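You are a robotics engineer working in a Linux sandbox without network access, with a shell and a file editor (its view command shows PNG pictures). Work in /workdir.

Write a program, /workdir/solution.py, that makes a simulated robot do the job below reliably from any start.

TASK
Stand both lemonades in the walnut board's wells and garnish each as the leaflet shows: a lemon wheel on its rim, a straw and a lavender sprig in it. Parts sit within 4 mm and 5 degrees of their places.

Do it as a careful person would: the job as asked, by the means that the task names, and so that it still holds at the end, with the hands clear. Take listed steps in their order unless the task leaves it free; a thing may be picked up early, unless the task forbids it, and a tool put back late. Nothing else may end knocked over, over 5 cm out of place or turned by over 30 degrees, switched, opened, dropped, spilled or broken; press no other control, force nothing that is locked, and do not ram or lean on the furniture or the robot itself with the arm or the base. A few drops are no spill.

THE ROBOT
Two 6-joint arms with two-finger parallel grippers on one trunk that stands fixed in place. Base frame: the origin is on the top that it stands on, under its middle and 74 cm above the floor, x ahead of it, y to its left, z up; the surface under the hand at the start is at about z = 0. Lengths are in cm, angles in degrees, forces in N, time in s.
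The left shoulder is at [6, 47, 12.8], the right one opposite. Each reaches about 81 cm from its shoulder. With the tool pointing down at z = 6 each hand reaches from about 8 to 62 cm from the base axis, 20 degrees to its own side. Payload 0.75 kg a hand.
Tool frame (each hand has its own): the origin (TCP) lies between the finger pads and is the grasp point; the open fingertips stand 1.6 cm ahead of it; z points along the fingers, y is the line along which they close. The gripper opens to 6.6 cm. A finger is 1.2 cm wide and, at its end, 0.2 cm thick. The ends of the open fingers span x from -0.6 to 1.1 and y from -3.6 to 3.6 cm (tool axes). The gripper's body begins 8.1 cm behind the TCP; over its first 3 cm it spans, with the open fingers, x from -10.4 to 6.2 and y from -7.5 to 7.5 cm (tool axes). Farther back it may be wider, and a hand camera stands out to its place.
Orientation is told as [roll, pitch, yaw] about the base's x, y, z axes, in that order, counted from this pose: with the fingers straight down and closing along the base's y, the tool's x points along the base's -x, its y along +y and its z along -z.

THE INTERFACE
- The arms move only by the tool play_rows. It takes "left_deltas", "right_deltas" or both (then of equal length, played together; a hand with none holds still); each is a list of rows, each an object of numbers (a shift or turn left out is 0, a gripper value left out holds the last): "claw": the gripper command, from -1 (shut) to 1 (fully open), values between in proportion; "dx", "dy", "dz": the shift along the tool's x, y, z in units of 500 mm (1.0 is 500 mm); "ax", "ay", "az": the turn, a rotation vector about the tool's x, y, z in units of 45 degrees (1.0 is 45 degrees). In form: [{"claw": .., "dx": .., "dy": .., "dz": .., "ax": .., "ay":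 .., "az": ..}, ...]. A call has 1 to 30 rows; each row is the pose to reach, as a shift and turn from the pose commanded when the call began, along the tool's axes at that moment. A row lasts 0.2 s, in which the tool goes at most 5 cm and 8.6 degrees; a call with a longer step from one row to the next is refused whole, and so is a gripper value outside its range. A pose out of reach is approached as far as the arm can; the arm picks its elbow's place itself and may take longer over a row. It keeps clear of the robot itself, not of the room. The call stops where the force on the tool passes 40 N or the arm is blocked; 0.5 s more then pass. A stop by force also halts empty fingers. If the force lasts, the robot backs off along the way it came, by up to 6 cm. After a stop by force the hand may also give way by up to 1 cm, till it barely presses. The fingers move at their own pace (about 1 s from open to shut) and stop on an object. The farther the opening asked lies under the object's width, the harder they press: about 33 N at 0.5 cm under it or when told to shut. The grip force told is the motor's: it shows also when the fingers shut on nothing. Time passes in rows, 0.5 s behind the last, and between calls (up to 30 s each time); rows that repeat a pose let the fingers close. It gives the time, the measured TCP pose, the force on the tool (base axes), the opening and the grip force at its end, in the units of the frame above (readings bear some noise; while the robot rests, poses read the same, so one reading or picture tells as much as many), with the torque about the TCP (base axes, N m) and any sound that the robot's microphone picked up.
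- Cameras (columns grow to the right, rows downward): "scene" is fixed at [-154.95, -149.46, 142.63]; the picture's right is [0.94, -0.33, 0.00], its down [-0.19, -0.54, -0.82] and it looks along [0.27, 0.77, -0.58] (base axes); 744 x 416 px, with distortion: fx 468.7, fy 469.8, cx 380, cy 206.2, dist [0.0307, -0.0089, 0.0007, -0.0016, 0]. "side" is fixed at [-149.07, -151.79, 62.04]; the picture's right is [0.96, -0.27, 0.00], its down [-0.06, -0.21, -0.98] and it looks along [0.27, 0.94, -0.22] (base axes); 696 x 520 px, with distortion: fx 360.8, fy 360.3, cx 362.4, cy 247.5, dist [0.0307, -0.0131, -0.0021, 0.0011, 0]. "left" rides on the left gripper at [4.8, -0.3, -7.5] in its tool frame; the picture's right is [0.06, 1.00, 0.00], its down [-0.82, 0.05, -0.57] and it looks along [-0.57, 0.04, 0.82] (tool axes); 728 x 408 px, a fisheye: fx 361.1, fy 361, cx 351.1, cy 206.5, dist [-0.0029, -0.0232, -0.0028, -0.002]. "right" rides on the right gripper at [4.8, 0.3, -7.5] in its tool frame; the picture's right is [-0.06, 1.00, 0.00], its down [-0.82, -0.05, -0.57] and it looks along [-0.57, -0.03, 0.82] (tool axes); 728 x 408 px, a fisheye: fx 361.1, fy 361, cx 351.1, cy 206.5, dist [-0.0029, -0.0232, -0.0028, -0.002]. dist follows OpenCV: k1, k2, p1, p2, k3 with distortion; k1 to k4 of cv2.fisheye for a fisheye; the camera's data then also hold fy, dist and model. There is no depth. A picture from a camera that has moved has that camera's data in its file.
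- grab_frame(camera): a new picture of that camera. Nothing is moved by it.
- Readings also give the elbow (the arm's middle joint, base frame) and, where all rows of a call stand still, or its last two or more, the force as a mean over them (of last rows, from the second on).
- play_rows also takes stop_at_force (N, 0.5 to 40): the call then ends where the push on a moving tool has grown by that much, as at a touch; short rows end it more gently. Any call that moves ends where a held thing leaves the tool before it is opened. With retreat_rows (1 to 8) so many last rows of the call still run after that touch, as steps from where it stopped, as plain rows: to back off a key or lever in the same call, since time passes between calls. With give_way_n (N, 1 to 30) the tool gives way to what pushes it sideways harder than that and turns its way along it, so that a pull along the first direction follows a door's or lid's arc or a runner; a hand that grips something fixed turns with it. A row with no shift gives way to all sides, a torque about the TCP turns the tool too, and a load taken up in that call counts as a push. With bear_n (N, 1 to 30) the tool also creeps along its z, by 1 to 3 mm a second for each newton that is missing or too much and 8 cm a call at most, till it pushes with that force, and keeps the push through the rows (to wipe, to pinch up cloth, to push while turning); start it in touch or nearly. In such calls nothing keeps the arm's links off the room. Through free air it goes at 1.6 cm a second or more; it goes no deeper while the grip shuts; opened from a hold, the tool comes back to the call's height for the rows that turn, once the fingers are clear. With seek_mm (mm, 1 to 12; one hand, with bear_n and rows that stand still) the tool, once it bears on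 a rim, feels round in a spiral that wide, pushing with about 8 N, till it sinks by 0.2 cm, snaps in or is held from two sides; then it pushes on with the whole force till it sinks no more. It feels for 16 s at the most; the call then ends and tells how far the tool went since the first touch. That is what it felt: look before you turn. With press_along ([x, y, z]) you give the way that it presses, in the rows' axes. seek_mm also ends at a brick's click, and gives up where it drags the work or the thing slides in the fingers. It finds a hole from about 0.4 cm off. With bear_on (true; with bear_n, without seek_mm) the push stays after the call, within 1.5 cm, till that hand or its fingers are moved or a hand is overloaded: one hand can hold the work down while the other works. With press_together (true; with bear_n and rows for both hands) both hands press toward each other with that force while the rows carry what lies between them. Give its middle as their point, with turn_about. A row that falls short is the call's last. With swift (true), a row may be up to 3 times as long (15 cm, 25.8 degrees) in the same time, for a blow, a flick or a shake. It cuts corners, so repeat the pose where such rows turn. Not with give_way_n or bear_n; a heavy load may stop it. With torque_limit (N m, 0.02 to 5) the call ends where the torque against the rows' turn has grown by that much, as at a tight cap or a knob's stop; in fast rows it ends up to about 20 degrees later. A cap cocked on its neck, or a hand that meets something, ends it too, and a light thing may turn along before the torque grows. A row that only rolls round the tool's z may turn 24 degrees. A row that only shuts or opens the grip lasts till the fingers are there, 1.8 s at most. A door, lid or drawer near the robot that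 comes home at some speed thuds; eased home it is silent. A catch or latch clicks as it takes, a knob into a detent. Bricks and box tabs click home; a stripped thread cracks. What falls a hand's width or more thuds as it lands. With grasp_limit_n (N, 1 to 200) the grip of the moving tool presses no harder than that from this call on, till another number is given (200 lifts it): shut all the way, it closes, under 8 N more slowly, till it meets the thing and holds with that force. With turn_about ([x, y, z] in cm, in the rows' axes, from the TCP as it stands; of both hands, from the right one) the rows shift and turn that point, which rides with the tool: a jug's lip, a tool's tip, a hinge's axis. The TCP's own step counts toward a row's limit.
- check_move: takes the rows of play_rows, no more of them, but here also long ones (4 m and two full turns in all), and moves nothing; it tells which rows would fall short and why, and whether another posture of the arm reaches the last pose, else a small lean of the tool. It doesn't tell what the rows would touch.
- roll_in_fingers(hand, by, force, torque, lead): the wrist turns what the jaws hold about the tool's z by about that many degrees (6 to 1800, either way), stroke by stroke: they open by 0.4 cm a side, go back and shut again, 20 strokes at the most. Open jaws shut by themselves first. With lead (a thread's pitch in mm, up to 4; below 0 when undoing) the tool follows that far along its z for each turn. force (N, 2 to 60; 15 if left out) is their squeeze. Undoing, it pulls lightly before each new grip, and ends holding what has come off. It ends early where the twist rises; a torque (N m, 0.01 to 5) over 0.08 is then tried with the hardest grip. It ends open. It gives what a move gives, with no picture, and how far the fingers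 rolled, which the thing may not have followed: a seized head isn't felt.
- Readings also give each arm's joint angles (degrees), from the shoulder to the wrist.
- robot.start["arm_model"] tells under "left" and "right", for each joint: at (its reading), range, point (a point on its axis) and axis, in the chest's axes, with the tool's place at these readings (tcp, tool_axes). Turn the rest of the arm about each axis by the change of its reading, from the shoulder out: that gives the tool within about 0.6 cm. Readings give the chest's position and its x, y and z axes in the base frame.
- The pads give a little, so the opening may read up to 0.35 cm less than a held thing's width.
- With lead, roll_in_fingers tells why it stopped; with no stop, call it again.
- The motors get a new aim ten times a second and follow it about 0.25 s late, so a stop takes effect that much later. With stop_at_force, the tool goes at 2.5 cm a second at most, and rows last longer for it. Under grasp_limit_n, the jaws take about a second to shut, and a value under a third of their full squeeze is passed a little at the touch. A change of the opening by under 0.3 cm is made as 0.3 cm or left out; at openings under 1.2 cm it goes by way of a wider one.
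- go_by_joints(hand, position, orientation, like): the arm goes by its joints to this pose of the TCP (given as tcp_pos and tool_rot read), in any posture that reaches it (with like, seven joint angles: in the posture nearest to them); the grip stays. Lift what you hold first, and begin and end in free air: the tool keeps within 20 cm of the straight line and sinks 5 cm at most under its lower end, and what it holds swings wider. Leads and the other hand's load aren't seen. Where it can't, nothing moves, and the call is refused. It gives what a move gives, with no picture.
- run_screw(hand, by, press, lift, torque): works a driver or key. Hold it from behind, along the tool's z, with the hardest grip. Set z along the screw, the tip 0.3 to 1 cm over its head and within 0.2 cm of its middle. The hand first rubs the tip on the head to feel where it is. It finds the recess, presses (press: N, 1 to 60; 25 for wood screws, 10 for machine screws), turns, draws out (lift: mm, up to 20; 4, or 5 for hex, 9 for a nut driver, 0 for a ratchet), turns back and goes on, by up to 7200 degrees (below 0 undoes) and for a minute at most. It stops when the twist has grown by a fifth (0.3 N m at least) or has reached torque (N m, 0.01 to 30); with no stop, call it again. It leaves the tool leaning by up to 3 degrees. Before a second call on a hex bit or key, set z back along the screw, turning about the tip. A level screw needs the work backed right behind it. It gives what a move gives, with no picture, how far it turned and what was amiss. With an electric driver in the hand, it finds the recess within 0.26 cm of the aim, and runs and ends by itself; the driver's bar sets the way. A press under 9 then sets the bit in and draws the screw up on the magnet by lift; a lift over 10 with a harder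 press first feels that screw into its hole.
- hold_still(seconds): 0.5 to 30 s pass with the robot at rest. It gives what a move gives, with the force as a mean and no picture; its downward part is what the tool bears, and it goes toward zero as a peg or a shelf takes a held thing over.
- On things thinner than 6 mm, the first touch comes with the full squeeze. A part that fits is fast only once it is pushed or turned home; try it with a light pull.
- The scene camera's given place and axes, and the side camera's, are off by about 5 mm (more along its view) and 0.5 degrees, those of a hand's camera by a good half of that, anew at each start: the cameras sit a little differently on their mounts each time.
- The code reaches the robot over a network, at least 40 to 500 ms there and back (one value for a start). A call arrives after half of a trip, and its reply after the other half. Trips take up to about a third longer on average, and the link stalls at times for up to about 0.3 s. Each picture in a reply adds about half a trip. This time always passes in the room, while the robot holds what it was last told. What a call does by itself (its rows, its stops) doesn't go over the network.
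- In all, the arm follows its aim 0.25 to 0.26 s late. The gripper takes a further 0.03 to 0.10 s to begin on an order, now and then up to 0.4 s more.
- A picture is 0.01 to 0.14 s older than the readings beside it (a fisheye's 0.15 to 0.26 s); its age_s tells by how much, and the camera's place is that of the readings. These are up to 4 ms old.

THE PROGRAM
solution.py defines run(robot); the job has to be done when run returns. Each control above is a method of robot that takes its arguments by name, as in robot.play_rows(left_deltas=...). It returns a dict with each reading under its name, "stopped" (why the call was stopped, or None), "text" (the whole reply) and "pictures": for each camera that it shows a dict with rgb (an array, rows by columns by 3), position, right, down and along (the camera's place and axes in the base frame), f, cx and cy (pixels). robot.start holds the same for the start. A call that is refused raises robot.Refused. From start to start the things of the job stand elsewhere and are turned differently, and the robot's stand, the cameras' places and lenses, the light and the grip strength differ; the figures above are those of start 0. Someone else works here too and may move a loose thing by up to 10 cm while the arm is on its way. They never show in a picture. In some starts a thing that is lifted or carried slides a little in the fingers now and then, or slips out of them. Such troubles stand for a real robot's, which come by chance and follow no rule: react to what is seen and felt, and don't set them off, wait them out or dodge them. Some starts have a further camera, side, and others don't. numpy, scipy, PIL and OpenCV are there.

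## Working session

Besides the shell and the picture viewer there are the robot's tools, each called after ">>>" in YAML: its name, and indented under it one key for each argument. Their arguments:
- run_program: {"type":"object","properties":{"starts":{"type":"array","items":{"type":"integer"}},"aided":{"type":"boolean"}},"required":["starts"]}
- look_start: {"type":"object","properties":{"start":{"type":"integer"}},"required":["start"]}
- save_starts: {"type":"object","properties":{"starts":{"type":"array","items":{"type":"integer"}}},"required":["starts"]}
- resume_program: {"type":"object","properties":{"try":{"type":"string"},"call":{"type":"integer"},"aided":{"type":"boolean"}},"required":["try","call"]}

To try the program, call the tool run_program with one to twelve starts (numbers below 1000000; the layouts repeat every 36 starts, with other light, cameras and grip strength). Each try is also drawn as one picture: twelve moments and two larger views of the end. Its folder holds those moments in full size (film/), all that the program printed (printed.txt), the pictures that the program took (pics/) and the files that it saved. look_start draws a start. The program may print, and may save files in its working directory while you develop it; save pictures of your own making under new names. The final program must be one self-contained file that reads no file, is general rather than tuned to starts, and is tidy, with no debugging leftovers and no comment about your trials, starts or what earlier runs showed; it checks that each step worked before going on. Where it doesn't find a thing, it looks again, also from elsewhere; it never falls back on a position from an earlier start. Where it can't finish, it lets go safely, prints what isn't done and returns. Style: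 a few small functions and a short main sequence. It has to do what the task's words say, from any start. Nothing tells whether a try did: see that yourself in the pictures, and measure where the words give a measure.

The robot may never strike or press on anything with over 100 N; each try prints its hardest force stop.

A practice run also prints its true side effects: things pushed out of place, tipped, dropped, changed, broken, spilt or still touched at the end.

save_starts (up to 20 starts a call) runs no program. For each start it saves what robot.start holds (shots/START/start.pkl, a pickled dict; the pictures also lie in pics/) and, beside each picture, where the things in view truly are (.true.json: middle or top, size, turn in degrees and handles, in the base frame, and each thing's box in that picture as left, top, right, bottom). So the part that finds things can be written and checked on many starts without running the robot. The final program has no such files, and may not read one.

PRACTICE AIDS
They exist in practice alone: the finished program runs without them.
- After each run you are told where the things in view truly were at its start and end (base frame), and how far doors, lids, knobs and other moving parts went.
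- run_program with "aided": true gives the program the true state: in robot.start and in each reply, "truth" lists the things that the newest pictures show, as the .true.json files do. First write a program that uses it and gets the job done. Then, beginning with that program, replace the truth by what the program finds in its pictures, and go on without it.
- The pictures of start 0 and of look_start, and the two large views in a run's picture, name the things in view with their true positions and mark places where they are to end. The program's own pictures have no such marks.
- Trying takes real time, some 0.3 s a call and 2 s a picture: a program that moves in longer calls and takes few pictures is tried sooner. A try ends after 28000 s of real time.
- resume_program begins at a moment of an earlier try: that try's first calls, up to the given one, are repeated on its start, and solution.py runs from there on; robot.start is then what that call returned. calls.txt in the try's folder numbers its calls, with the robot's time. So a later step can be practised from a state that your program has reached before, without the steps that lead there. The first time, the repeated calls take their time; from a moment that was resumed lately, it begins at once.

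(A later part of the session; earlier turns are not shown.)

```bash
cd /workdir && cat src/g_steps.py src/z_main.py
```

```text
# ---------------------------------------------------------------- measuring from near by

WATCHING = spread(0.35, 0.6)  # a view that the things in it correct
FAR = 1.5, 0.8, 0.4, 0.15, 0.08  # reaches for a thing that may be well off its pose


def look_at(cell, arm, things, count=2, keep_off=()):
    """Pictures of some things, from near by and from directions that differ; the newest first.

    Each has as its companion a picture by the other hand.
    """
    marks = [thing.place(thing.marks()) for thing in things]
    obstacles = cell.obstacles(arm) + list(keep_off)
    poses, eyes, seen = vantages(arm, np.vstack(marks), (16, 36), obstacles, cell.screens(arm))
    shares = [part.mean(1) + 0.03 for part in np.split(seen, np.cumsum([len(points) for points in marks])[:-1], 1)]
    sights = eyes - np.vstack(marks).mean(0)
    worth = np.prod(shares, 0) / np.linalg.norm(sights, axis=1) / (1 + ((angle_between(sights, Z) - 62) / 30) ** 2)
    level = unit(sights * [1, 1, 0])
    apart = np.abs(np.cross(level[:, None], level)[..., 2])
    gain, chosen, views = np.max(worth * apart / (150 + effort(poses[:, None], poses)), 1), [], []
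    for _ in range(count):
        chosen.append(travel_to_best(arm, poses, worth * gain / (150 + effort(arm.pose, poses)), obstacles))
        gain = apart[chosen].min(0)
        views.insert(0, arm.look())
        if cell.other(arm).held:
            views[0].companion = cell.other(arm).look()
    return views


def sight(views, thing, prior):
    """Measure a thing as the newest view has it, which comes first."""
    fit = measure(views, [thing], [FIXED] + [STRAY] * (len(views) - 1) + [prior], FAR)
    if quality(fit) < 0.17 or quality(fit, views=0) < 0.12:
        raise Missing(f"the {thing.NAME} is not where it was")
    return fit.things[0]


def compare(cell, well, views, guesses):
    """Measure a thing, from the best of some guesses, together with the board and what else is in place at a well."""
    keys = [(kind, well) for kind in KINDS if cell.verdicts.get((kind, well))]
    others, watching, prior = [cell.board] + [cell.placed[key] for key in keys], [WATCHING] * len(views), guesses[0].LOOSE
    spreads = [FIXED] + [spread((0.2, 0.2, 0.05), 1.0 * (kind is Wheel)) for kind, _ in keys]
    if len(guesses) > 1:
        near = measure(views, others, watching + spreads).views
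        fits = [measure(near, [guess], [FIXED] * len(views) + [prior], (1.2, 0.6, 0.3, 0.15)) for guess in guesses]
        guesses = max(fits, key=quality).things
    fits = [measure(views, guesses + others, watching + [prior] + spreads, reaches) for reaches in (FAR, FAR[2:])]
    fit = max(fits, key=lambda fit: fit.hits.sum())
    if quality(fit, 1) < 0.1 and quality(fit, min(len(others), 2)) < 0.15:
        raise Missing("the board is not where it was")
    if quality(fit) < 0.14:
        raise Trouble(f"the {guesses[0].NAME} is not clearly seen at its place")
    cell.placed.update((key, thing) for key, thing in zip(keys, fit.things[2:]) if key[0] is not Wheel)
    return fit.things[0]


def slide(held, before, after):
    """How far a stick has slid along itself between two pictures by the hand that holds it."""
    cells, slides = grid((-1.5, -2), (1.5, 2), 0.01), []
    for height in (held.LENGTH - 1, held.GRIP - 3.5):
        points = held.place(height * Z) + cells[..., :1] * Y + cells[..., 1:] * held.R[:, 2]
        old, new = (view.at(held.HUE, view.pixels(view.tool[0] + points @ view.tool[1].T)) for view in (before, after))
        match = cv2.matchTemplate(np.float32(new), np.float32(old[40:-40, 80:-80]), cv2.TM_CCOEFF_NORMED)
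        slides.append((np.array(np.unravel_index(np.argmax(match), match.shape)) - (40, 80)) / 100)
    if max(abs(across) for across, _ in slides) > 0.08:
        raise Trouble(f"the {held.NAME} has turned in the fingers")
    return slides[0][1]


def plumb(views, stick, board):
    """Measure a stick in the other hand finely. For its direction, the views' own angles are better than any edges."""
    own, count = views[0].companion, len(views)
    held = stick.seen_from(*own.tool)
    views = [view.moved(np.r_[0, 0, 0, turned_by(own.tool[1] @ view.companion.tool[1].T)]) for view in views]
    fit = measure(views, [stick.bare(), board], [spread(0.35, 0)] * count + [spread(0.2, 1), FIXED], (0.6, 0.4, 0.25, 0.12))
    views = [view.moved(np.r_[0, 0, slide(held, view.companion, own), 0, 0, 0]) for view in fit.views]
    fit = measure(views, fit.things[:1], [spread(0.08, 0.15)] * count + [spread(0.1, 1)], (0.3, 0.15, 0.08, 0.05))
    if np.sqrt(np.diag(fit.covariance)[-3:-1]).max() > 0.3:
        raise Trouble(f"the {stick.NAME} is not clearly seen beside its glass")
    return type(stick)(fit.things[0].p, fit.things[0].R)


def in_place(cell, thing, well):
    """Whether a measured thing is in its place. A wheel that was found so before gets the benefit of the doubt."""
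    seat, middle = cell.seat(type(thing), well), thing.marks().mean(0)
    angle, doubt = angle_between(thing.R[:, 2], Z), 1
    if isinstance(thing, Wheel):
        angle = np.hypot(angle, wrap(bearing(thing.R[:, 0]) - bearing(seat.R[:, 0]), 0, 180))
        doubt = 1.5 if (Straw, well) in cell.placed else 1
    return max(angle / 4.8, np.linalg.norm((thing.place(middle) - seat.place(middle)) @ seat.R / thing.LEEWAY)) < doubt


def inspect(cell, well):
    """Measure the parts at a well that have no verdict, and give them one; a bad one only after a second look."""
    kinds = [kind for kind in KINDS if (kind, well) in cell.placed and (kind, well) not in cell.verdicts]
    glass, views = cell.placed[Glass, well], []
    arm = max(cell.arms.values(), key=lambda arm: (not arm.held, np.linalg.norm(arm.tool[0] - glass.p)))
    toppled = [np.array([[*glass.p[:2], 4, 14, 18], [*glass.p[:2], 6.5, 18, 25]])] if (Straw, well) in cell.placed else []
    for _ in range(2):
        things = [cell.board if Glass in kinds else glass] + [cell.placed[kind, well] for kind in kinds]
        views = look_at(cell, arm, things, 3, toppled) + (views or [cell.other(arm).look()])
        for kind, thing in zip(kinds, things[1:]):
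            thing = cell.placed[kind, well] = compare(cell, well, views, [thing] + thing.slumped(glass))
            cell.verdicts[kind, well] = in_place(cell, thing, well)
            if cell.verdicts[kind, well] and kind is not Wheel:
                seat, middle = cell.seat(kind, well), thing.marks().mean(0)
                cell.placed[kind, well] = kind(seat.p + (thing.place(middle) - seat.place(middle)) * [1, 1, 0], seat.R)
        kinds = [kind for kind in kinds if not cell.verdicts[kind, well]]
        if not kinds:
            return


# ---------------------------------------------------------------- taking and setting things

PINCH = np.array([0.35, 0, 1.05])  # where the fingers hold a thing, in tool axes


def hand_pose(arm, held, p, R):
    """The tool's pose at which a held thing has its grip point at p and the axes R."""
    axes = R @ held.R.T
    return pose_of(arm.hand, p - axes @ held.p, axes)


def stances(arm, held, thing, way, obstacles, whim=0):
    """From which sides the open hand can have hold of a thing, also at some shifts from there. A whim varies the choice.

    Gives a few that differ, the best first: how badly each goes, and the thing turned to suit.
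    How near the hand may come to the first obstacle, the robot's own body, is left to the robot.
    """
    R = thing.R @ about(Z, thing.SPINS)
    poses = hand_pose(arm, held, thing.p, R)
    sweep = np.array([backed(poses, back) for back in (0, 2, 5, 9)] +
                     [shifted(poses, by * [1, 1, share]) for by in way for share in (0.3, 0.6, 1)])
    clear, room = clearance(arm, sweep, obstacles, empty=True).min(0), joint_room(arm, sweep).min(0)
    cost = np.sum(np.maximum(3 - clear, 0) ** 2, -1) + 0.02 * np.maximum(15 - room, 0) ** 2
    cost += 1e-4 * np.sum(arm.joints(poses)[:, 3::2] ** 2, -1) + min(whim, 2) * RANDOM.random(len(cost))
    score = (clear[:, 1:].min(-1) > 0) * (room > 1) / (1 + cost)
    best = [int(i) for _, _, i in peaks(score, np.c_[heading(thing.SPINS)[:, :2], range(len(R))], 3, 0.5)]
    return [(cost[i], type(thing)(thing.p, R[i])) for i in best]


def grasps_for(cell, arm, thing, well, lift, obstacles):
    """Grasps for both taking a thing and setting it, the best first: cost, the thing in tool axes, the thing turned."""
    seat, grasps = cell.seat(type(thing), well), []
    for pitch in thing.PITCHES:
        held = type(thing)(PINCH, axes_of(np.array([0, 0, 0, 0, pitch, 0.0])).T)
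        taking = stances(arm, held, thing, [lift * thing.R[:, 2]], obstacles, cell.setbacks[type(thing), well])
        setting = stances(arm, held, seat, cell.offset(well, seat.STAGES), obstacles)[:1]
        for (first, turned), (second, _) in product(taking, setting):
            grasps.append((first + second + 0.05 * abs(pitch - thing.PITCHES[0]), held, turned))
    return sorted(grasps, key=lambda grasp: grasp[0])


def close_in(arm, held, thing, views, prior):
    """Bring the open fingers round a thing, measuring it anew on the way, and grip it."""
    for back in (4.5, 2, 0):
        views = [arm.look()] + views
        thing = sight(views, thing, prior)
        goal = backed(hand_pose(arm, held, thing.p, thing.R), back)
        arm.settle(goal, 0.25 if back else 0.1, tries=4)
        if np.linalg.norm(arm.tool[0] - goal[:3]) > 0.6:
            raise Trouble(f"something keeps the fingers from the {thing.NAME}")
    arm.grip(0, thing.FORCE)
    if not thing.GAPS[0] < arm.gap < thing.GAPS[1]:
        raise Missing(f"the fingers have missed the {thing.NAME}")
    return thing


def take(cell, arm, known, well, lift, prior):
    """Look at a thing, grip it so that it can be set at a well, and lift it."""
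    arm.grip(OPEN)
    views = look_at(cell, arm, [known])
    thing = sight(views, known, prior)
    grasps, spare = grasps_for(cell, arm, thing, well, lift, cell.obstacles(arm, known)), 0.7 * SIDE[arm.hand] * Y
    poses = [hand_pose(arm, held, turned.p, turned.R) for _, held, turned in grasps]
    ways = [(backed(pose, 9), shifted(pose, spare), shifted(pose, spare + lift * thing.R[:, 2])) for pose in poses]
    (_, held, thing), start = grasps[travel(arm, ways, cell.obstacles(arm))], arm.pose
    try:
        thing = close_in(arm, held, thing, views, prior)
    except Trouble:
        arm.grip(OPEN)
        arm.move(start, step=1)
        raise
    cell.forget(known)
    arm.held, arm.origin = held, (shifted(arm.pose, lift * thing.R[:, 2]), arm.pose)
    arm.move(arm.origin[0], step=0.6)


def pick(cell, kind, well):
    """Take a thing for a well: the one that is there already, with either hand, else the handiest one in stock."""
    if (kind, well) in cell.placed:
        options = [(arm, cell.placed[kind, well]) for arm in cell.arms.values() if not arm.held]
        lift, prior = kind.STAGES[:, 2].max(), kind.LOOSE
        cell.setbacks[kind, well] += 1
        cell.verdicts.pop((kind, well), None)
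        cell.disturb(well)
    else:
        options = [(cell.arms[kind.HAND], thing) for thing in cell.stock if type(thing) is kind]
        lift, prior = kind.LIFT, kind.SPREAD
    if not options:
        raise Missing(f"no {kind.NAME} is to be seen")
    for arm, _ in options:
        cell.park(cell.other(arm))
    grasps = [grasps_for(cell, arm, thing, well, lift, cell.obstacles(arm, thing)) for arm, thing in options]
    costs = [each[0][0] if each else np.inf for each in grasps]
    take(cell, *options[np.argmin(costs)], well, lift, prior)


def let_go(cell, arm):
    cell.note(arm.held.carried(*arm.tool))
    arm.held = None
    arm.grip(OPEN)
    arm.move(backed(arm.pose, 8), step=0.8)


def put_back(cell, arm):
    """Return a held thing to where it was taken from."""
    travel(arm, arm.origin[:1], cell.obstacles(arm))
    arm.settle(arm.origin[0])
    arm.move(arm.origin[1], step=0.4)
    let_go(cell, arm)


def watch(cell, arm, well, goal):
    """Measure how a glass or wheel sits in the fingers, against its place, with pictures by both hands."""
    thing = arm.held.carried(*arm.tool)
    way = np.vstack([np.linspace(arm.pose, goal, 4), [backed(goal, 8)]])
    base = cell.board if isinstance(thing, Glass) else cell.placed[Glass, well]
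    views = look_at(cell, cell.other(arm), [thing, base], 2, [as_obstacle(*arm.balls(way, empty=True))])
    thing = compare(cell, well, views + [views[0].companion], [arm.held.carried(*arm.tool)])
    arm.held = thing.seen_from(*arm.tool)
    return thing


def fit_in(cell, arm, well, pose_at):
    """Lower a glass into its well, or a wheel onto its rim, stage by stage."""
    kind = type(arm.held)
    for stage in kind.STAGES[:-1]:
        arm.settle(pose_at(stage))
        watch(cell, arm, well, pose_at(0 * Z))
        arm.settle(pose_at(stage), 0.07)
    arm.settle(pose_at(kind.STAGES[-1]), 0.1, tries=3, step=0.5)
    arm.move(pose_at(kind.DROP * Z), step=0.15)
    if not in_place(cell, watch(cell, arm, well, pose_at(0 * Z)), well):
        raise Trouble(f"the {kind.NAME} did not go into its place")


def stand_in(cell, arm, well, pose_at):
    """Measure a stick beside its glass, where all of it shows. Then hold it just above the glass's bottom."""
    kind, (_, beside, high, over, low) = type(arm.held), arm.held.STAGES
    arm.settle(pose_at(beside), 0.2)
    views = look_at(cell, cell.other(arm), [arm.held.carried(*arm.tool).bare(), cell.placed[Glass, well]], 6)
    before = views[0].companion
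    stick = compare(cell, well, views + [before], [arm.held.carried(*arm.tool)])
    arm.held = plumb(views, stick, cell.board).seen_from(*arm.tool)
    cell.park(cell.other(arm))
    arm.move(pose_at(high), step=1.2)
    arm.settle(pose_at(over), 0.15, tries=3)
    arm.settle(pose_at(low), 0.15, tries=3, step=0.6)
    at_rest = False
    for _ in range(5):
        after = arm.look()
        slid = slide(arm.held, before, after)
        if abs(slid) > 0.05:
            arm.held, before = arm.held.moved(np.r_[slid * arm.held.R[:, 2], 0, 0, 0]), after
        elif at_rest:
            return
        goal = pose_at(kind.DROP * Z)
        way = run_up(arm, pose_at(low), goal, cell.obstacles(arm))
        at_rest = arm.settle(goal, np.array([0.09, 0.09, 0.14]), kind.LEAN, 25, 0.7, way)
    raise Trouble(f"the arm does not come to rest with the {kind.NAME} at its place")


def place(cell, arm, well):
    """Bring the held thing to its place and let go of it there; if that goes amiss, lift it clear again."""
    def pose_at(stage, turned=None):
        seat, R = cell.seat(kind, well), (turned or chosen).R
        return hand_pose(arm, arm.held, seat.p + cell.offset(well, stage), swing(R[:, 2], seat.R[:, 2]) @ R)

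    kind = type(arm.held)
    cell.park(cell.other(arm))
    way, obstacles = cell.offset(well, kind.STAGES), cell.obstacles(arm)
    sides = [turned for _, turned in stances(arm, arm.held, cell.seat(kind, well), way, obstacles, cell.setbacks[kind, well])]
    chosen = sides[travel(arm, [[pose_at(stage, turned) for stage in kind.STAGES] for turned in sides], obstacles)]
    clear = pose_at(kind.STAGES[:, 2].max() * Z)[2]
    try:
        (stand_in if issubclass(kind, Stick) else fit_in)(cell, arm, well, pose_at)
    except Slipped:
        raise
    except Trouble:
        cell.disturb(well)
        arm.move(np.r_[arm.pose[:2], clear, arm.pose[3:]], step=0.6)
        raise
    let_go(cell, arm)


# ---------------------------------------------------------------- the job

# In the leaflet's order; each arm serves the well that is farther from it first.
PARTS = [(Glass, RIGHT_WELL), (Glass, LEFT_WELL), (Wheel, LEFT_WELL), (Wheel, RIGHT_WELL),
         (Straw, LEFT_WELL), (Straw, RIGHT_WELL), (Sprig, RIGHT_WELL), (Sprig, LEFT_WELL)]
PATIENCE = 9  # setbacks after which a part is left as it is


def advance(cell, kind, well):
    """Take the next step toward having one part in its place. Only a sprig may wait in a hand meanwhile."""
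    holder = next((arm for arm in cell.arms.values() if type(arm.held) is kind), None)
    loaded = [arm for arm in cell.arms.values() if arm.held]
    if (kind, well) in cell.placed and (kind, well) not in cell.verdicts:
        inspect(cell, well)
    elif holder and (kind, well) not in cell.placed:
        place(cell, holder, well)
    elif holder or any(type(arm.held) is not Sprig for arm in loaded):
        put_back(cell, holder or next(arm for arm in loaded if type(arm.held) is not Sprig))
    elif kind is Straw and (Sprig, well) in cell.placed and not loaded:
        pick(cell, Sprig, well)
    else:
        pick(cell, kind, well)


def recover(cell, kind, trouble):
    """Find out how things stand after a step has failed."""
    if isinstance(trouble, Slipped):
        arm, thing = trouble.arm, trouble.thing
        arm.grip(OPEN)
        arm.move(backed(arm.pose, 6), step=0.8)
        if not cell.note(thing):
            search(cell, type(thing))
    elif isinstance(trouble, Missing):
        search(cell, kind)


def open_parts(cell):
    """The parts that are not known to be in place and can still be worked on."""
    return [(kind, well) for kind, well in PARTS if not cell.verdicts.get((kind, well))
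            and cell.setbacks[kind, well] < PATIENCE and (kind is Glass or cell.verdicts.get((Glass, well)))]


def attempt(step, *arguments):
    """Take a step; gives what went wrong, if anything did."""
    try:
        step(*arguments)
    except Trouble as trouble:
        print(trouble)
        return trouble


def assemble(cell):
    while open_parts(cell):
        kind, well = open_parts(cell)[0]
        trouble = attempt(advance, cell, kind, well)
        if trouble:
            cell.setbacks[kind, well] += 1
            attempt(recover, cell, kind, trouble)


def run(robot):
    cell = Cell(robot)
    for arm in cell.arms.values():
        attempt(arm.move, shifted(arm.pose, 6 * arm.homeward + (30.5 - arm.pose[2]) * Z))
    if any(attempt(get_ready, cell) is None for _ in range(3)):
        assemble(cell)
        for well in (LEFT_WELL, RIGHT_WELL):
            cell.disturb(well, (Wheel, Straw, Sprig))
        assemble(cell)
    for arm in cell.arms.values():
        if arm.held:
            attempt(put_back, cell, arm)
        attempt(cell.park, arm)
    for kind, well in PARTS:
        if not cell.verdicts.get((kind, well)):
            print(f"Not done: the {('left', 'right')[well]} {kind.NAME} is not seen in its place.")
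```

```bash
cd /workdir && cat src/f_cell.py
```

```text
# ---------------------------------------------------------------- the work place

LEFT_WELL, RIGHT_WELL = 0, 1
REGIONS = {"left": ((-14, -12), (46, 48)), "right": ((-14, -48), (48, 12))}  # where each hand's things may stand


class Cell:
    """Both arms and all that is known about the things on the table."""

    def __init__(self, robot):
        self.arms = {hand: Arm(robot, hand) for hand in SIDE}
        self.board, self.stock, self.stands = None, [], []
        self.placed, self.verdicts, self.setbacks = {}, {}, Counter()  # by kind and well

    def other(self, arm):
        return next(other for other in self.arms.values() if other is not arm)

    def screens(self, arm, *ignored):
        """What may stand in the line of sight of an arm's camera."""
        other, things = self.other(arm), [self.board, *self.stock, *self.placed.values()]
        balls = [other.balls(other.pose)] + [thing.balls() for thing in things if thing and thing not in ignored]
        return [MAST, *self.stands, *(as_obstacle(*each) for each in balls)]

    def obstacles(self, arm, *ignored):
        return [ARM_BASES, TABLE, LEAFLET_ZONE, *self.screens(arm, *ignored)]

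    def park(self, arm):
        """Take a hand up and to its own side."""
        side = SIDE[arm.hand]
        x, y, yaw, pitch = (27, 25, -40, arm.upright_pitch) if arm.held else (19, 38, -50, 10)
        goals = [np.array([x, y * side, z, yaw * side, pitch, 0.0]) for z in (33, 38)]
        if effort(arm.pose, goals[0]) > 2:
            travel(arm, goals, self.obstacles(arm))

    def rise(self, arm):
        """Take a hand straight up over all things, as far as that goes."""
        goals = [shifted(arm.pose, max(33 - arm.pose[2], 0) * (Z + share * arm.homeward)) for share in (0, 0.3, 0.6)]
        try:
            travel(arm, [goal for goal in goals if joint_room(arm, goal) > 0], self.obstacles(arm))
        except Trouble:
            self.park(arm)

    def disturb(self, well, kinds=(Straw, Sprig)):
        """Work at a glass may have upset its garnish."""
        for kind in kinds:
            self.verdicts.pop((kind, well), None)

    def forget(self, thing):
        self.stock = [other for other in self.stock if other is not thing]
        self.placed = {key: other for key, other in self.placed.items() if other is not thing}

    def note(self, thing):
        """Remember a thing that has left the fingers. Tells if that was at a place of its kind."""
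        kind = type(thing)
        for well in (LEFT_WELL, RIGHT_WELL):
            if (kind, well) not in self.placed and (kind is Glass or (Glass, well) in self.placed):
                seat = self.seat(kind, well)
                off = thing.place(0 * Z) - seat.place(0 * Z)
                if np.hypot(*off[:2]) < 2.5:
                    self.placed[kind, well] = thing if off[2] < 0.5 else thing.moved(np.r_[-off[2] * Z, 0, 0, 0])
                    self.disturb(well)
                    return True
        self.stock.append(thing)
        return False

    def offset(self, well, parts):
        """A shift given as (outward, back, up) at a well."""
        return (np.array(parts) * [np.sign(Board.WELLS[well, 0]), -1, 1]) @ self.board.R.T

    def seat(self, kind, well):
        """A thing of a kind in its place."""
        middle = self.board.place(Board.WELLS[well]) if kind is Glass else self.placed[Glass, well].place(0 * Z)
        foot, axis = np.r_[middle[:2], Board.FLOOR] + self.offset(well, kind.SEAT), Z
        if kind is Sprig:
            straw = self.placed[Straw, well] if self.verdicts.get((Straw, well)) else self.seat(Straw, well)
            reach = straw.place(Straw.LENGTH * Z) - foot
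            axis = unit(reach - Sprig.TOUCH * unit(reach * [1, 1, 0]))
        return kind(foot + kind.GRIP * axis, swing(Z, axis) @ self.board.R)


def first_sighting(cell, arm):
    """Look for the board from one high place after another."""
    side = SIDE[arm.hand]
    for pose in ([19, 26, 31, -88, -5, 0], [24, 22, 30, -80, -8, 0], [15, 24, 31, -95, -5, 0], [16, 34, 34, -85, 0, 0]):
        travel(arm, [np.array(pose, float) * [1, side, 1, side, 1, 1]], cell.obstacles(arm) + [UNSURVEYED])
        view = arm.look()
        sighting = sight_board(view, spot_board(view))
        if sighting:
            return view, sighting
    raise Trouble("the board is not to be seen")


def calibrate_arm(cell, arm, sightings, count=9):
    """Photograph the board from postures that differ as much as can be, and fit the arm's errors to that."""
    view, sighting = first_sighting(cell, arm)
    views = []
    for _ in range(2 * count):
        views.append(view)
        if sighting:
            sightings.append((arm, view.q, sighting[1]))
            fit_mount(arm, views)
            cell.board = calibrate(list(cell.arms.values()), sightings, cell.board or sighting[0])
        if sum(owner is arm for owner, _, _ in sightings) >= count:
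            return views
        obstacles = cell.obstacles(arm) + [UNSURVEYED]
        poses, _, seen = vantages(arm, cell.board.place(Board.MARKS), (36, 52), obstacles, cell.screens(arm))
        novelty = np.linalg.norm((arm.joints(poses)[:, None] - [v.q for v in views]) * [2, 1.5, 1, 1, 1, 0.4], axis=-1)
        travel_to_best(arm, poses, novelty.min(1) - 0.3 * effort(arm.pose, poses) + 100 * seen.sum(1), obstacles)
        view = arm.look()
        sighting = sight_board(view, [cell.board] + spot_board(view, 1))
    raise Trouble("the board was seen too seldom to calibrate the arm")


def get_ready(cell):
    """Calibrate both arms and find the things."""
    for arm in cell.arms.values():
        cell.park(arm)
    sightings, taken = [], []
    for arm in cell.arms.values():
        taken += [(arm, view.picture, view.gap) for view in calibrate_arm(cell, arm, sightings)]
        cell.park(arm)
    views = [arm.view_of(picture, gap) for arm, picture, gap in taken]
    for arm in cell.arms.values():
        survey(cell, arm, views)
        cell.park(arm)


def look_round(cell, arm, views):
    """Take a picture, from above all things, of that part of the arm's side which the views show least."""
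    cells = grid(*REGIONS[arm.hand], 5)[1:-1, 1:-1].reshape(-1, 2)
    points = np.c_[cells, RANDOM.uniform(5, 20, len(cells))]
    count = sum(view.shows(view.pixels(points)) * (np.linalg.norm(points - view.p, axis=1) < 50) for view in views)
    obstacles = cell.obstacles(arm) + [UNSURVEYED]
    poses, eyes, seen = vantages(arm, points, (25, 45), obstacles, [], 8000)
    fresh = np.min([np.linalg.norm(eyes - view.p, axis=1) for view in views] + [np.full(len(eyes), 15)], 0)
    travel_to_best(arm, poses, (seen / (1 + count) ** 2).sum(1) * fresh / (60 + effort(arm.pose, poses)), obstacles)
    return arm.look()


def find_stock(cell, kind, views):
    """The things of a kind that wait to be placed, as far as the views show them; and whether these are all."""
    known = [thing for thing in cell.placed.values() if type(thing) is kind]
    found = []
    for fit in spot(kind, views, *REGIONS[kind.HAND]):
        thing = fit.things[0]
        if quality(fit) > 0.3 and all(np.linalg.norm((thing.p - other.p)[:2]) > 3 for other in known + found):
            found.append(thing)
    return found[:2 - len(known)], len(known + found) >= 2


def survey(cell, arm, views=()):
    """Find the things on an arm's side, with as many new pictures as it takes."""
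    views, kinds = list(views), [kind for kind in KINDS if kind.HAND == arm.hand]
    for count in range(1, 11):
        views.append(look_round(cell, arm, views))
        if count >= 3:
            found, complete = zip(*(find_stock(cell, kind, views) for kind in kinds))
            if all(complete):
                break
    cell.stock = [thing for thing in cell.stock if thing.HAND != arm.hand] + sum(found, [])
    cell.stands += [thing.stand()[None] for thing in sum(found, [])]


def find_board(cell, arm):
    """Seek the board anew; what is in place on it goes along with it."""
    obstacles, old = cell.obstacles(arm) + [UNSURVEYED], cell.board
    poses, eyes, seen = vantages(arm, old.place(1.5 * Board.MARKS), (36, 52), obstacles, cell.screens(arm))
    travel_to_best(arm, poses, 30 * seen.sum(1) - angle_between(eyes - old.p, Z), obstacles)
    view = arm.look()
    fits = [measure([view], [guess], [STRAY, spread((2, 2, 0), (0, 0, 5))], (2, 1.2, 0.6, 0.3, 0.2))
            for guess in [old] + spot_board(view)]
    fit = max(fits, key=quality)
    new = Board(fit.things[0].p, about(Z, wrap(bearing(fit.things[0].R[:, 0]), bearing(old.R[:, 0]), 180)))
    if quality(fit) > 0.35 and np.abs(new.place(Board.WELLS) - old.place(Board.WELLS)).max() > 0.7:
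        cell.board = new
        cell.placed = {key: thing.seen_from(old.p, old.R).carried(new.p, new.R) for key, thing in cell.placed.items()}


def search(cell, kind):
    """Look again for the board, and for the things on the side of some kind if none is in that hand."""
    arm = cell.arms[kind.HAND]
    seeker = cell.other(arm) if arm.held else arm
    cell.rise(seeker)
    find_board(cell, seeker)
    if not arm.held:
        survey(cell, arm)
```

```bash
cd /workdir && cat src/c_things.py
```

```text
# ---------------------------------------------------------------- things
# An outline is a list of curves: points, tangents, outward normals, and a function that tells how much a
# spot looks like that edge (1 and more: enough). It gets at(map, pixels outward) and the pixels to a cm.

def rise(at, name, offset=0.0):
    """How much a map grows outward."""
    return at(name, offset + 0.8) - at(name, offset - 0.8)


def trough(at, name, half):
    """How much lower a map is in a stripe of some half width than on both sides of it."""
    return np.minimum(rise(at, name, half), -rise(at, name, -half))


def prism(eye, rim, normals, up, low, high, count=5):
    """The outline of a prism as an eye sees it."""
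    facing, parts = dot(eye - rim, normals) > 0, []
    for height, out in ((low, -up), (high, up)):
        edge = facing != (dot(eye - height * up, out) > 0)
        parts.append((rim[edge] + height * up, np.cross(up, normals[edge]), np.where(facing[:, None], out, normals)[edge]))
    for i in np.flatnonzero(facing != np.roll(facing, 1)):
        parts.append(line(rim[i] + low * up, rim[i] + high * up, normals[i], count))
    return joined(parts)


def line(a, b, outward, count):
    return np.linspace(a, b, count + 2)[1:-1], np.tile(b - a, (count, 1)), np.tile(outward, (count, 1))


def joined(parts):
    return tuple(map(np.concatenate, zip(*parts)))


def column(low, high, radius, step):
    """Balls [x, y, z, radius] along the z axis."""
    heights = np.linspace(low + radius, high - radius, int(np.ceil((high - low - 2 * radius) / step)) + 1)
    return np.c_[np.outer(heights, Z), np.full(len(heights), radius)]


class Thing:
    """A thing at a pose. Its p is the point by which it is gripped, GRIP above the origin of its shape.

    To find it: its HUE shows over the heights CORE, with RADIUS; at the start p is REST high, it is turned
    like one of TURNS and known to within SPREAD. A picture of it should show its MARKS. BALLS fill it.
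    To take it: the HAND leans by one of PITCHES, comes from one of SPINS, squeezes with FORCE to one of the
    GAPS and lifts it by LIFT. To set it: SEAT is the place of its origin (outward, back, up) from the middle
    of a glass's foot; it halts at STAGES off that place, is let go DROP above it, and has to end within LEEWAY.
    """
    GRIP, FUZZ, TURNS, SPINS, LOOSE = 0.0, 0.025, [np.eye(3)], np.arange(0, 360, 6), spread(0.6, 3)

    def __init__(self, p, R):
        self.p, self.R = p, R

    def place(self, points):
        return self.p + (points - self.GRIP * Z) @ self.R.T

    def local(self, points):
        return (points - self.p) @ self.R + self.GRIP * Z

    def moved(self, change):
        return type(self)(self.p + change[:3], turn(change[3:]) @ self.R)

    def carried(self, p, R):
        return type(self)(p + R @ self.p, R @ self.R)

    def seen_from(self, p, R):
        return type(self)(R.T @ (self.p - p), R.T @ self.R)

    def balls(self):
        return self.place(self.BALLS[:, :3]), self.BALLS[:, 3]

    def marks(self):
        return self.MARKS

    def stand(self):
        """What it stands in at the start, as [x, y, radius, bottom, top]."""
        return np.r_[self.p[:2], 0, 0, 0]

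    def slumped(self, glass):
        """Other poses in which it may come to rest at a glass."""
        return []


class Fingers(Thing):
    """The open fingers, in tool axes."""

    def outline(self, eye):
        edges = zip(FINGER_EDGES, FINGER_EDGES[1:], (X, -Y, -Y), (14, 6, 16))
        curve = map(finger_points, joined(line(*edge) for edge in edges), (OPEN, 0, 0))
        return [(*curve, lambda at, cm: 18 * rise(at, "blue") * (at("blue", -4) < 0.35))]


class Board(Thing):
    """The board, with its x toward the left well."""
    HALF, CORNER, TOP, FLOOR, WELLS, WELL_RADIUS = np.array([12.5, 6.0]), 2.58, 1.7, 0.8, np.outer([6, -6], X), 2.73
    BALLS = np.array([[x, y, -1.3, 3.0] for x in np.linspace(-9.8, 9.8, 6) for y in (-3.3, 0, 3.3)])
    MARKS = np.array([[x, y, 1.7] for x in (-12, 0, 12) for y in (-5.5, 5.5)])

    def rim(self, count):
        points = ring(count)[:, :2] * self.HALF
        points /= np.abs(points / self.HALF).max(1, keepdims=True)
        core = np.clip(points, self.CORNER - self.HALF, self.HALF - self.CORNER)
        normals = np.c_[unit(points - core), np.zeros(count)]
        return np.c_[core, np.zeros(count)] + self.CORNER * normals, normals

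    def outline(self, eye):
        def edge(at, cm):
            wood = np.maximum(at("warm", -2.5), at("warm", -4.5)) - at("warm", 3) > 0.1
            return 22 * rise(at, "blue") * wood * (at("blue", 3) > 0.25)

        def well_edge(at, cm):
            return 11 * rise(at, "light") * (at("red", 2.5) > 0.1) * (at("red", -4) > 0.1) * (at("yellow", -4) > 0)

        curves = [(*prism(eye, *self.rim(140), Z, 0, self.TOP, 1), edge)]
        for well in self.WELLS:
            far = ring(40)[dot(ring(40), unit(well - eye)) > 0.15]
            curves.append((well + self.TOP * Z + self.WELL_RADIUS * far, np.cross(Z, far), far, well_edge))
        return curves


class Glass(Thing):
    NAME, HUE, CORE, RADIUS, REST = "glass", "drink", (6, 11), 2.0, 11.5
    GRIP, HEIGHT, LEVEL, RIM = 11.5, 15.0, 11.15, 2.8
    BALLS, SPREAD = column(0, 15, 2.9, 2), spread((1, 1, 0.3), 0.2)
    MARKS = np.vstack([np.outer([0.5, 7], Z), 2.8 * ring(4) + 15 * Z])
    HAND, PITCHES, FORCE, GAPS, LIFT = "left", (30, 22, 38, 46), 30, (5.1, 6.0), 3.0
    SEAT, STAGES, DROP, LEEWAY = (0, 0, 0), np.outer([3.2, 1.2, 0.35], Z), -0.1, (0.6, 0.6, 0.5)

    def outline(self, eye):
        def rim(at, cm):
            outer, inner = (side * rise(at, "light", side * np.maximum(0.8, 0.09 * cm)) for side in (1, -1))
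            return 9 * np.minimum(np.abs(outer), np.abs(inner)) * (outer * inner > 0)

        def wall(at, cm):
            beyond = np.max([np.hypot(6 * rise(at, "light", d), 16 * rise(at, "yellow", d)) for d in (2.5, 4)], 0)
            step = 16 * np.maximum(rise(at, "yellow"), 0) + 6 * np.abs(rise(at, "light"))
            return step * (at("yellow", 2.5) > -0.05) - 0.7 * beyond

        points, along, outward = prism(eye, 2.6 * ring(36), ring(36), Z, 0, self.LEVEL, 14)
        points[:, :2] *= np.interp(points[:, 2:], [0, 10.5, self.LEVEL], [2.47, 2.7, 2.5]) / 2.6
        return [(self.HEIGHT * Z + self.RIM * ring(60), np.cross(Z, ring(60)), ring(60), rim), (points, along, outward, wall)]


class Wheel(Thing):
    """A lemon wheel about its middle, with y across its faces and the slit downward."""
    NAME, HUE, CORE, RADIUS, REST = "lemon wheel", "lemon", (0.6, 2.2), 0.8, 4.9
    GRIP, TURNS, SPINS, LOOSE = 1.7, about(Z, np.array([-60, 0, 60])), np.array([0, 180]), spread(0.6, 0.8)
    BALLS = np.array([[2 * np.cos(a), 0, 2 * np.sin(a), 0.5] for a in np.radians(np.arange(0, 360, 20))])
    SPREAD, MARKS = spread((1, 1, 0.3), (0.5, 0.5, 20)), np.array([[2.4, 0, 0], [-2.4, 0, 0], [0, 0, -2], [0, 0, 0]])
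    HAND, PITCHES, FORCE, GAPS, LIFT = "right", (35, 28, 42, 20, 50, 10, 58, 0), 5, (0.35, 0.9), 4.5
    SEAT, STAGES, DROP, LEEWAY = (2.8, 0, 14.6), np.outer([5, 3.3, 0.5], Z), -0.05, (0.45, 0.36, 0.5)

    def stand(self):
        return np.r_[(self.p + 3.3 * self.R[:, 0] * np.sign(self.R[0, 0]))[:2], 4.8, 0, 3.6]

    def outline(self, eye):
        def edge(at, cm):
            return -7 * rise(at, "yellow") * (at("yellow", -2) > 0.4) * (at("red", -2) < 0.35)

        normals = ring(60)[:, [0, 2, 1]]
        curve = prism(eye, 2.5 * normals, normals, Y, -0.35, 0.35)
        curves = [(*(part[(np.abs(curve[0][:, 0]) > 0.6) | (curve[0][:, 2] > 0)] for part in curve), edge)]
        if abs(unit(eye)[1]) > 0.5:
            face = 0.35 * np.sign(eye[1]) * Y
            curves.append((*joined(line(face + [0.2 * s, 0, -1.9], face + [0.2 * s, 0, 0.2], -s * X, 7) for s in (1, -1)), edge))
        return curves


class Stick(Thing):
    """A thing that stays on its foot only if it is let go in the right direction, to within LEAN."""
    PITCHES = 55, 48, 62, 40
    STAGES = np.array([(-5.4, 0, 4), (-5.4, 0, 0.6), (-5.4, 0, 15.5), (0, -0.5, 15.5), (0, -0.5, 1.7)])

    def sunk(self):
        """How much of its length is hidden in the drink, or in what it stands in."""
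        foot = self.place(0 * Z)[2]
        return np.clip(((12.2 if foot > 1.4 else 7) - foot) / self.R[2, 2], 0, 12)

    def marks(self):
        return self.MARKS[self.MARKS[:, 2] >= self.sunk()]

    def slumped(self, glass):
        foot = self.place(0 * Z)
        axes = unit(glass.place(2.3 * ring(12) + glass.HEIGHT * Z) - foot)
        return [type(self)(foot + self.GRIP * axis, swing(self.R[:, 2], axis) @ self.R) for axis in axes]


class Straw(Stick):
    NAME, HUE, CORE, RADIUS, REST = "straw", "copper", (7, 19.5), 0.3, 18.9
    GRIP, LENGTH, LEAN = 18.3, 20.0, 0.4
    BALLS, SPREAD, MARKS = column(0, 20, 0.45, 1), spread((1, 1, 0.3), 0.7), np.outer([0, 4, 8, 11, 14, 17], Z)
    HAND, FORCE, GAPS, LIFT = "right", 12, (0.45, 1.0), 6.5
    SEAT, DROP, LEEWAY = (-0.6, 0.66, 1.2), 0.45, (0.38, 0.38, 1.5)

    def bare(self):
        return BareStraw(self.p, self.R)

    def stand(self):
        return np.r_[self.p[:2], 4, 0, 5]

    def outline(self, eye):
        def edge(at, cm):
            return -8 * rise(at, "warm") * (at("red", -np.maximum(1.5, 0.15 * cm)) > 0.22)

        return [(*prism(eye, 0.4 * ring(16), ring(16), Z, self.sunk(), self.LENGTH, 40), edge)]


class Sprig(Stick):
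    """Its stem is too thin to stand on, so its head is leant on the straw's top, their axes TOUCH apart."""
    NAME, HUE, CORE, RADIUS, REST = "lavender sprig", "bloom", (20.3, 21.9), 0.4, 20.5
    GRIP, LENGTH, LEAN, TOUCH, FUZZ = 21.6, 23.0, 0.2, 1.12, 0.08
    TURNS = about(Z, np.arange(0, 360, 60)) @ about(Y, 23)
    BALLS, SPREAD = np.vstack([column(0, 17.7, 0.3, 1), column(17.7, 23, 0.6, 1)]), spread((1, 1, 0.3), (3, 3, 25))
    MARKS = np.outer([0, 2, 7, 11, 15, 17, 19], Z)
    HAND, FORCE, GAPS, LIFT = "left", 3, (0.7, 1.4), 9.5
    SEAT, DROP, LEEWAY = (-0.6, -0.95, 1.25), 0.3, (0.55, 0.55, 1.5)

    def bare(self):
        return BareStem(self.p, self.R)

    def stand(self):
        return np.r_[self.place(4.9 * Z)[:2], 2.8, 0, 7]

    def outline(self, eye):
        def head(at, cm):
            inside = np.mean([at("yellow", d * cm) for d in (-0.4, -0.2, 0, 0.2, 0.4)], 0)
            return 9 * (np.minimum(at("yellow", -0.75 * cm), at("yellow", 0.75 * cm)) - inside) * (inside < -0.08)

        def stem(at, cm):
            core = np.mean([at("leaf", d * cm) for d in (-0.24, -0.12, -0.06, 0, 0, 0.06, 0.12, 0.24)], 0)
            return 5 * core * (1 - np.minimum(at("leaf", -1.2 * cm), at("leaf", 1.2 * cm))) * (
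                1 + np.clip(trough(at, "light", np.maximum(0.8, 0.12 * cm)), 0, 0.3))

        def end(at, cm):
            return 7 * (at("yellow", 0.25 * cm) - at("yellow", -0.25 * cm)) * (at("yellow", -0.25 * cm) < -0.1)

        side = unit(np.cross(Z, eye))
        ends = joined(line(z * Z - 0.3 * side, z * Z + 0.3 * side, s * Z, 3) for z, s in ((17.6, -1), (22.7, 1)))
        return [(*line(17.8 * Z, 22.6 * Z, side, 20), head), (*line(self.sunk() * Z, 17.6 * Z, side, 44), stem), (*ends, end)]


class BareStraw(Straw):
    """A straw that shows from end to end."""

    def sunk(self):
        return 0


class BareStem(Sprig):
    """A sprig's stem that shows from end to end, with the board behind its foot."""
    FUZZ = 0.01

    def sunk(self):
        return 0

    def outline(self, eye):
        def stem(at, cm):
            half = np.maximum(0.8, 0.1 * cm)
            dark, green = np.maximum([trough(at, "light", half), trough(at, "red", half + 0.5)], 0)
            return 10 * dark * (at("red") < 0) + 40 * green

        def foot(at, cm):
            inside, outside = ([at("red", side * d) for d in (3, 5, 8)] for side in (-1, 1))
            return 20 * rise(at, "red") * (np.min(outside, 0) > np.max(inside, 0) + 0.05)

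        side = unit(np.cross(Z, eye))
        return [(*line(0.2 * Z, 17.5 * Z, side, 100), stem), (*line(-0.07 * (Z + side), -0.07 * (Z - side), -Z, 3), foot)]


KINDS = Glass, Wheel, Straw, Sprig


def varied(views, point, count):
    """Some of the views, near to a point and from directions that differ."""
    sights = np.array([view.p - point for view in views]).reshape(-1, 3)
    apart, chosen = np.ones(len(views)), []
    for _ in range(min(count, len(views))):
        chosen.append(np.argmax(apart / np.linalg.norm(sights, axis=1)))
        apart = np.minimum(apart, np.linalg.norm(unit(sights) - unit(sights[chosen[-1]]), axis=1))
    return [views[i] for i in chosen]


def spot(kind, views, low, high):
    """Things of a kind that stand between two corners, the surest first: where the views agree on their hue."""
    cells = grid(low, high, 0.4)
    heights = kind.REST - kind.GRIP + np.linspace(*kind.CORE, 5)
    points = np.dstack([cells, np.zeros(cells.shape[:2])])[:, :, None] + np.outer(heights, Z)
    votes = count = 0
    for view in views:
        pixels = view.pixels(points)
        shown = view.shows(pixels)
        votes, count = votes + np.mean(view.at(kind.HUE, pixels) * shown, -1), count + shown.mean(-1)
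    score = gaussian_filter(np.maximum(votes / (count + 0.8) - 0.3, 0), kind.RADIUS / 0.8) - 0.02
    fits = []
    for cell in peaks(score, cells, 6, 4):
        p = np.r_[cell, kind.REST]
        near = varied([view for view in views if view.shows(view.pixels(p[None]))[0]], p, 6)
        if len(near) > 1:
            spreads = [STRAY] * len(near) + [kind.SPREAD]
            tries = [measure(near, [kind(p, R)], spreads, (1.5, 0.8, 0.4)) for R in kind.TURNS]
            fits.append(measure(near, max(tries, key=lambda fit: fit.hits.sum()).things, spreads))
    return sorted(fits, key=quality, reverse=True)


def spot_board(view, count=3):
    """Likely poses of the board: a walnut patch of its shape on bright ground."""
    cells = grid((-10, -45), (50, 45), 0.5)
    pixels = view.pixels(np.dstack([cells, np.full(cells.shape[:2], 1.2)]))
    wood, shown = view.at("walnut", pixels), view.shows(pixels)
    bright = (view.at("blue", pixels) > 0.4) * (view.at("red", pixels) < 0.1)
    scores, turns = [], about(Z, np.arange(0, 180, 6))
    for R in turns:
        local = np.abs(grid((-17, -17), (17.1, 17.1), 0.5) @ R[:2, :2])
        inner, outer = (np.all(local < Board.HALF + margin, -1) * 1.0 for margin in (0, 3))
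        scores.append(sum(cv2.filter2D(image * shown, -1, kernel, borderType=cv2.BORDER_CONSTANT) for image, kernel in
                          ((wood - 0.3 - 0.5 * bright, inner), (0.3 * bright - wood, outer - inner))))
    places = np.dstack([cells, np.argmax(scores, 0)])
    return [Board(np.r_[x, y, 0], turns[int(i)]) for x, y, i in peaks(np.max(scores, 0), places, count, 5)]
```

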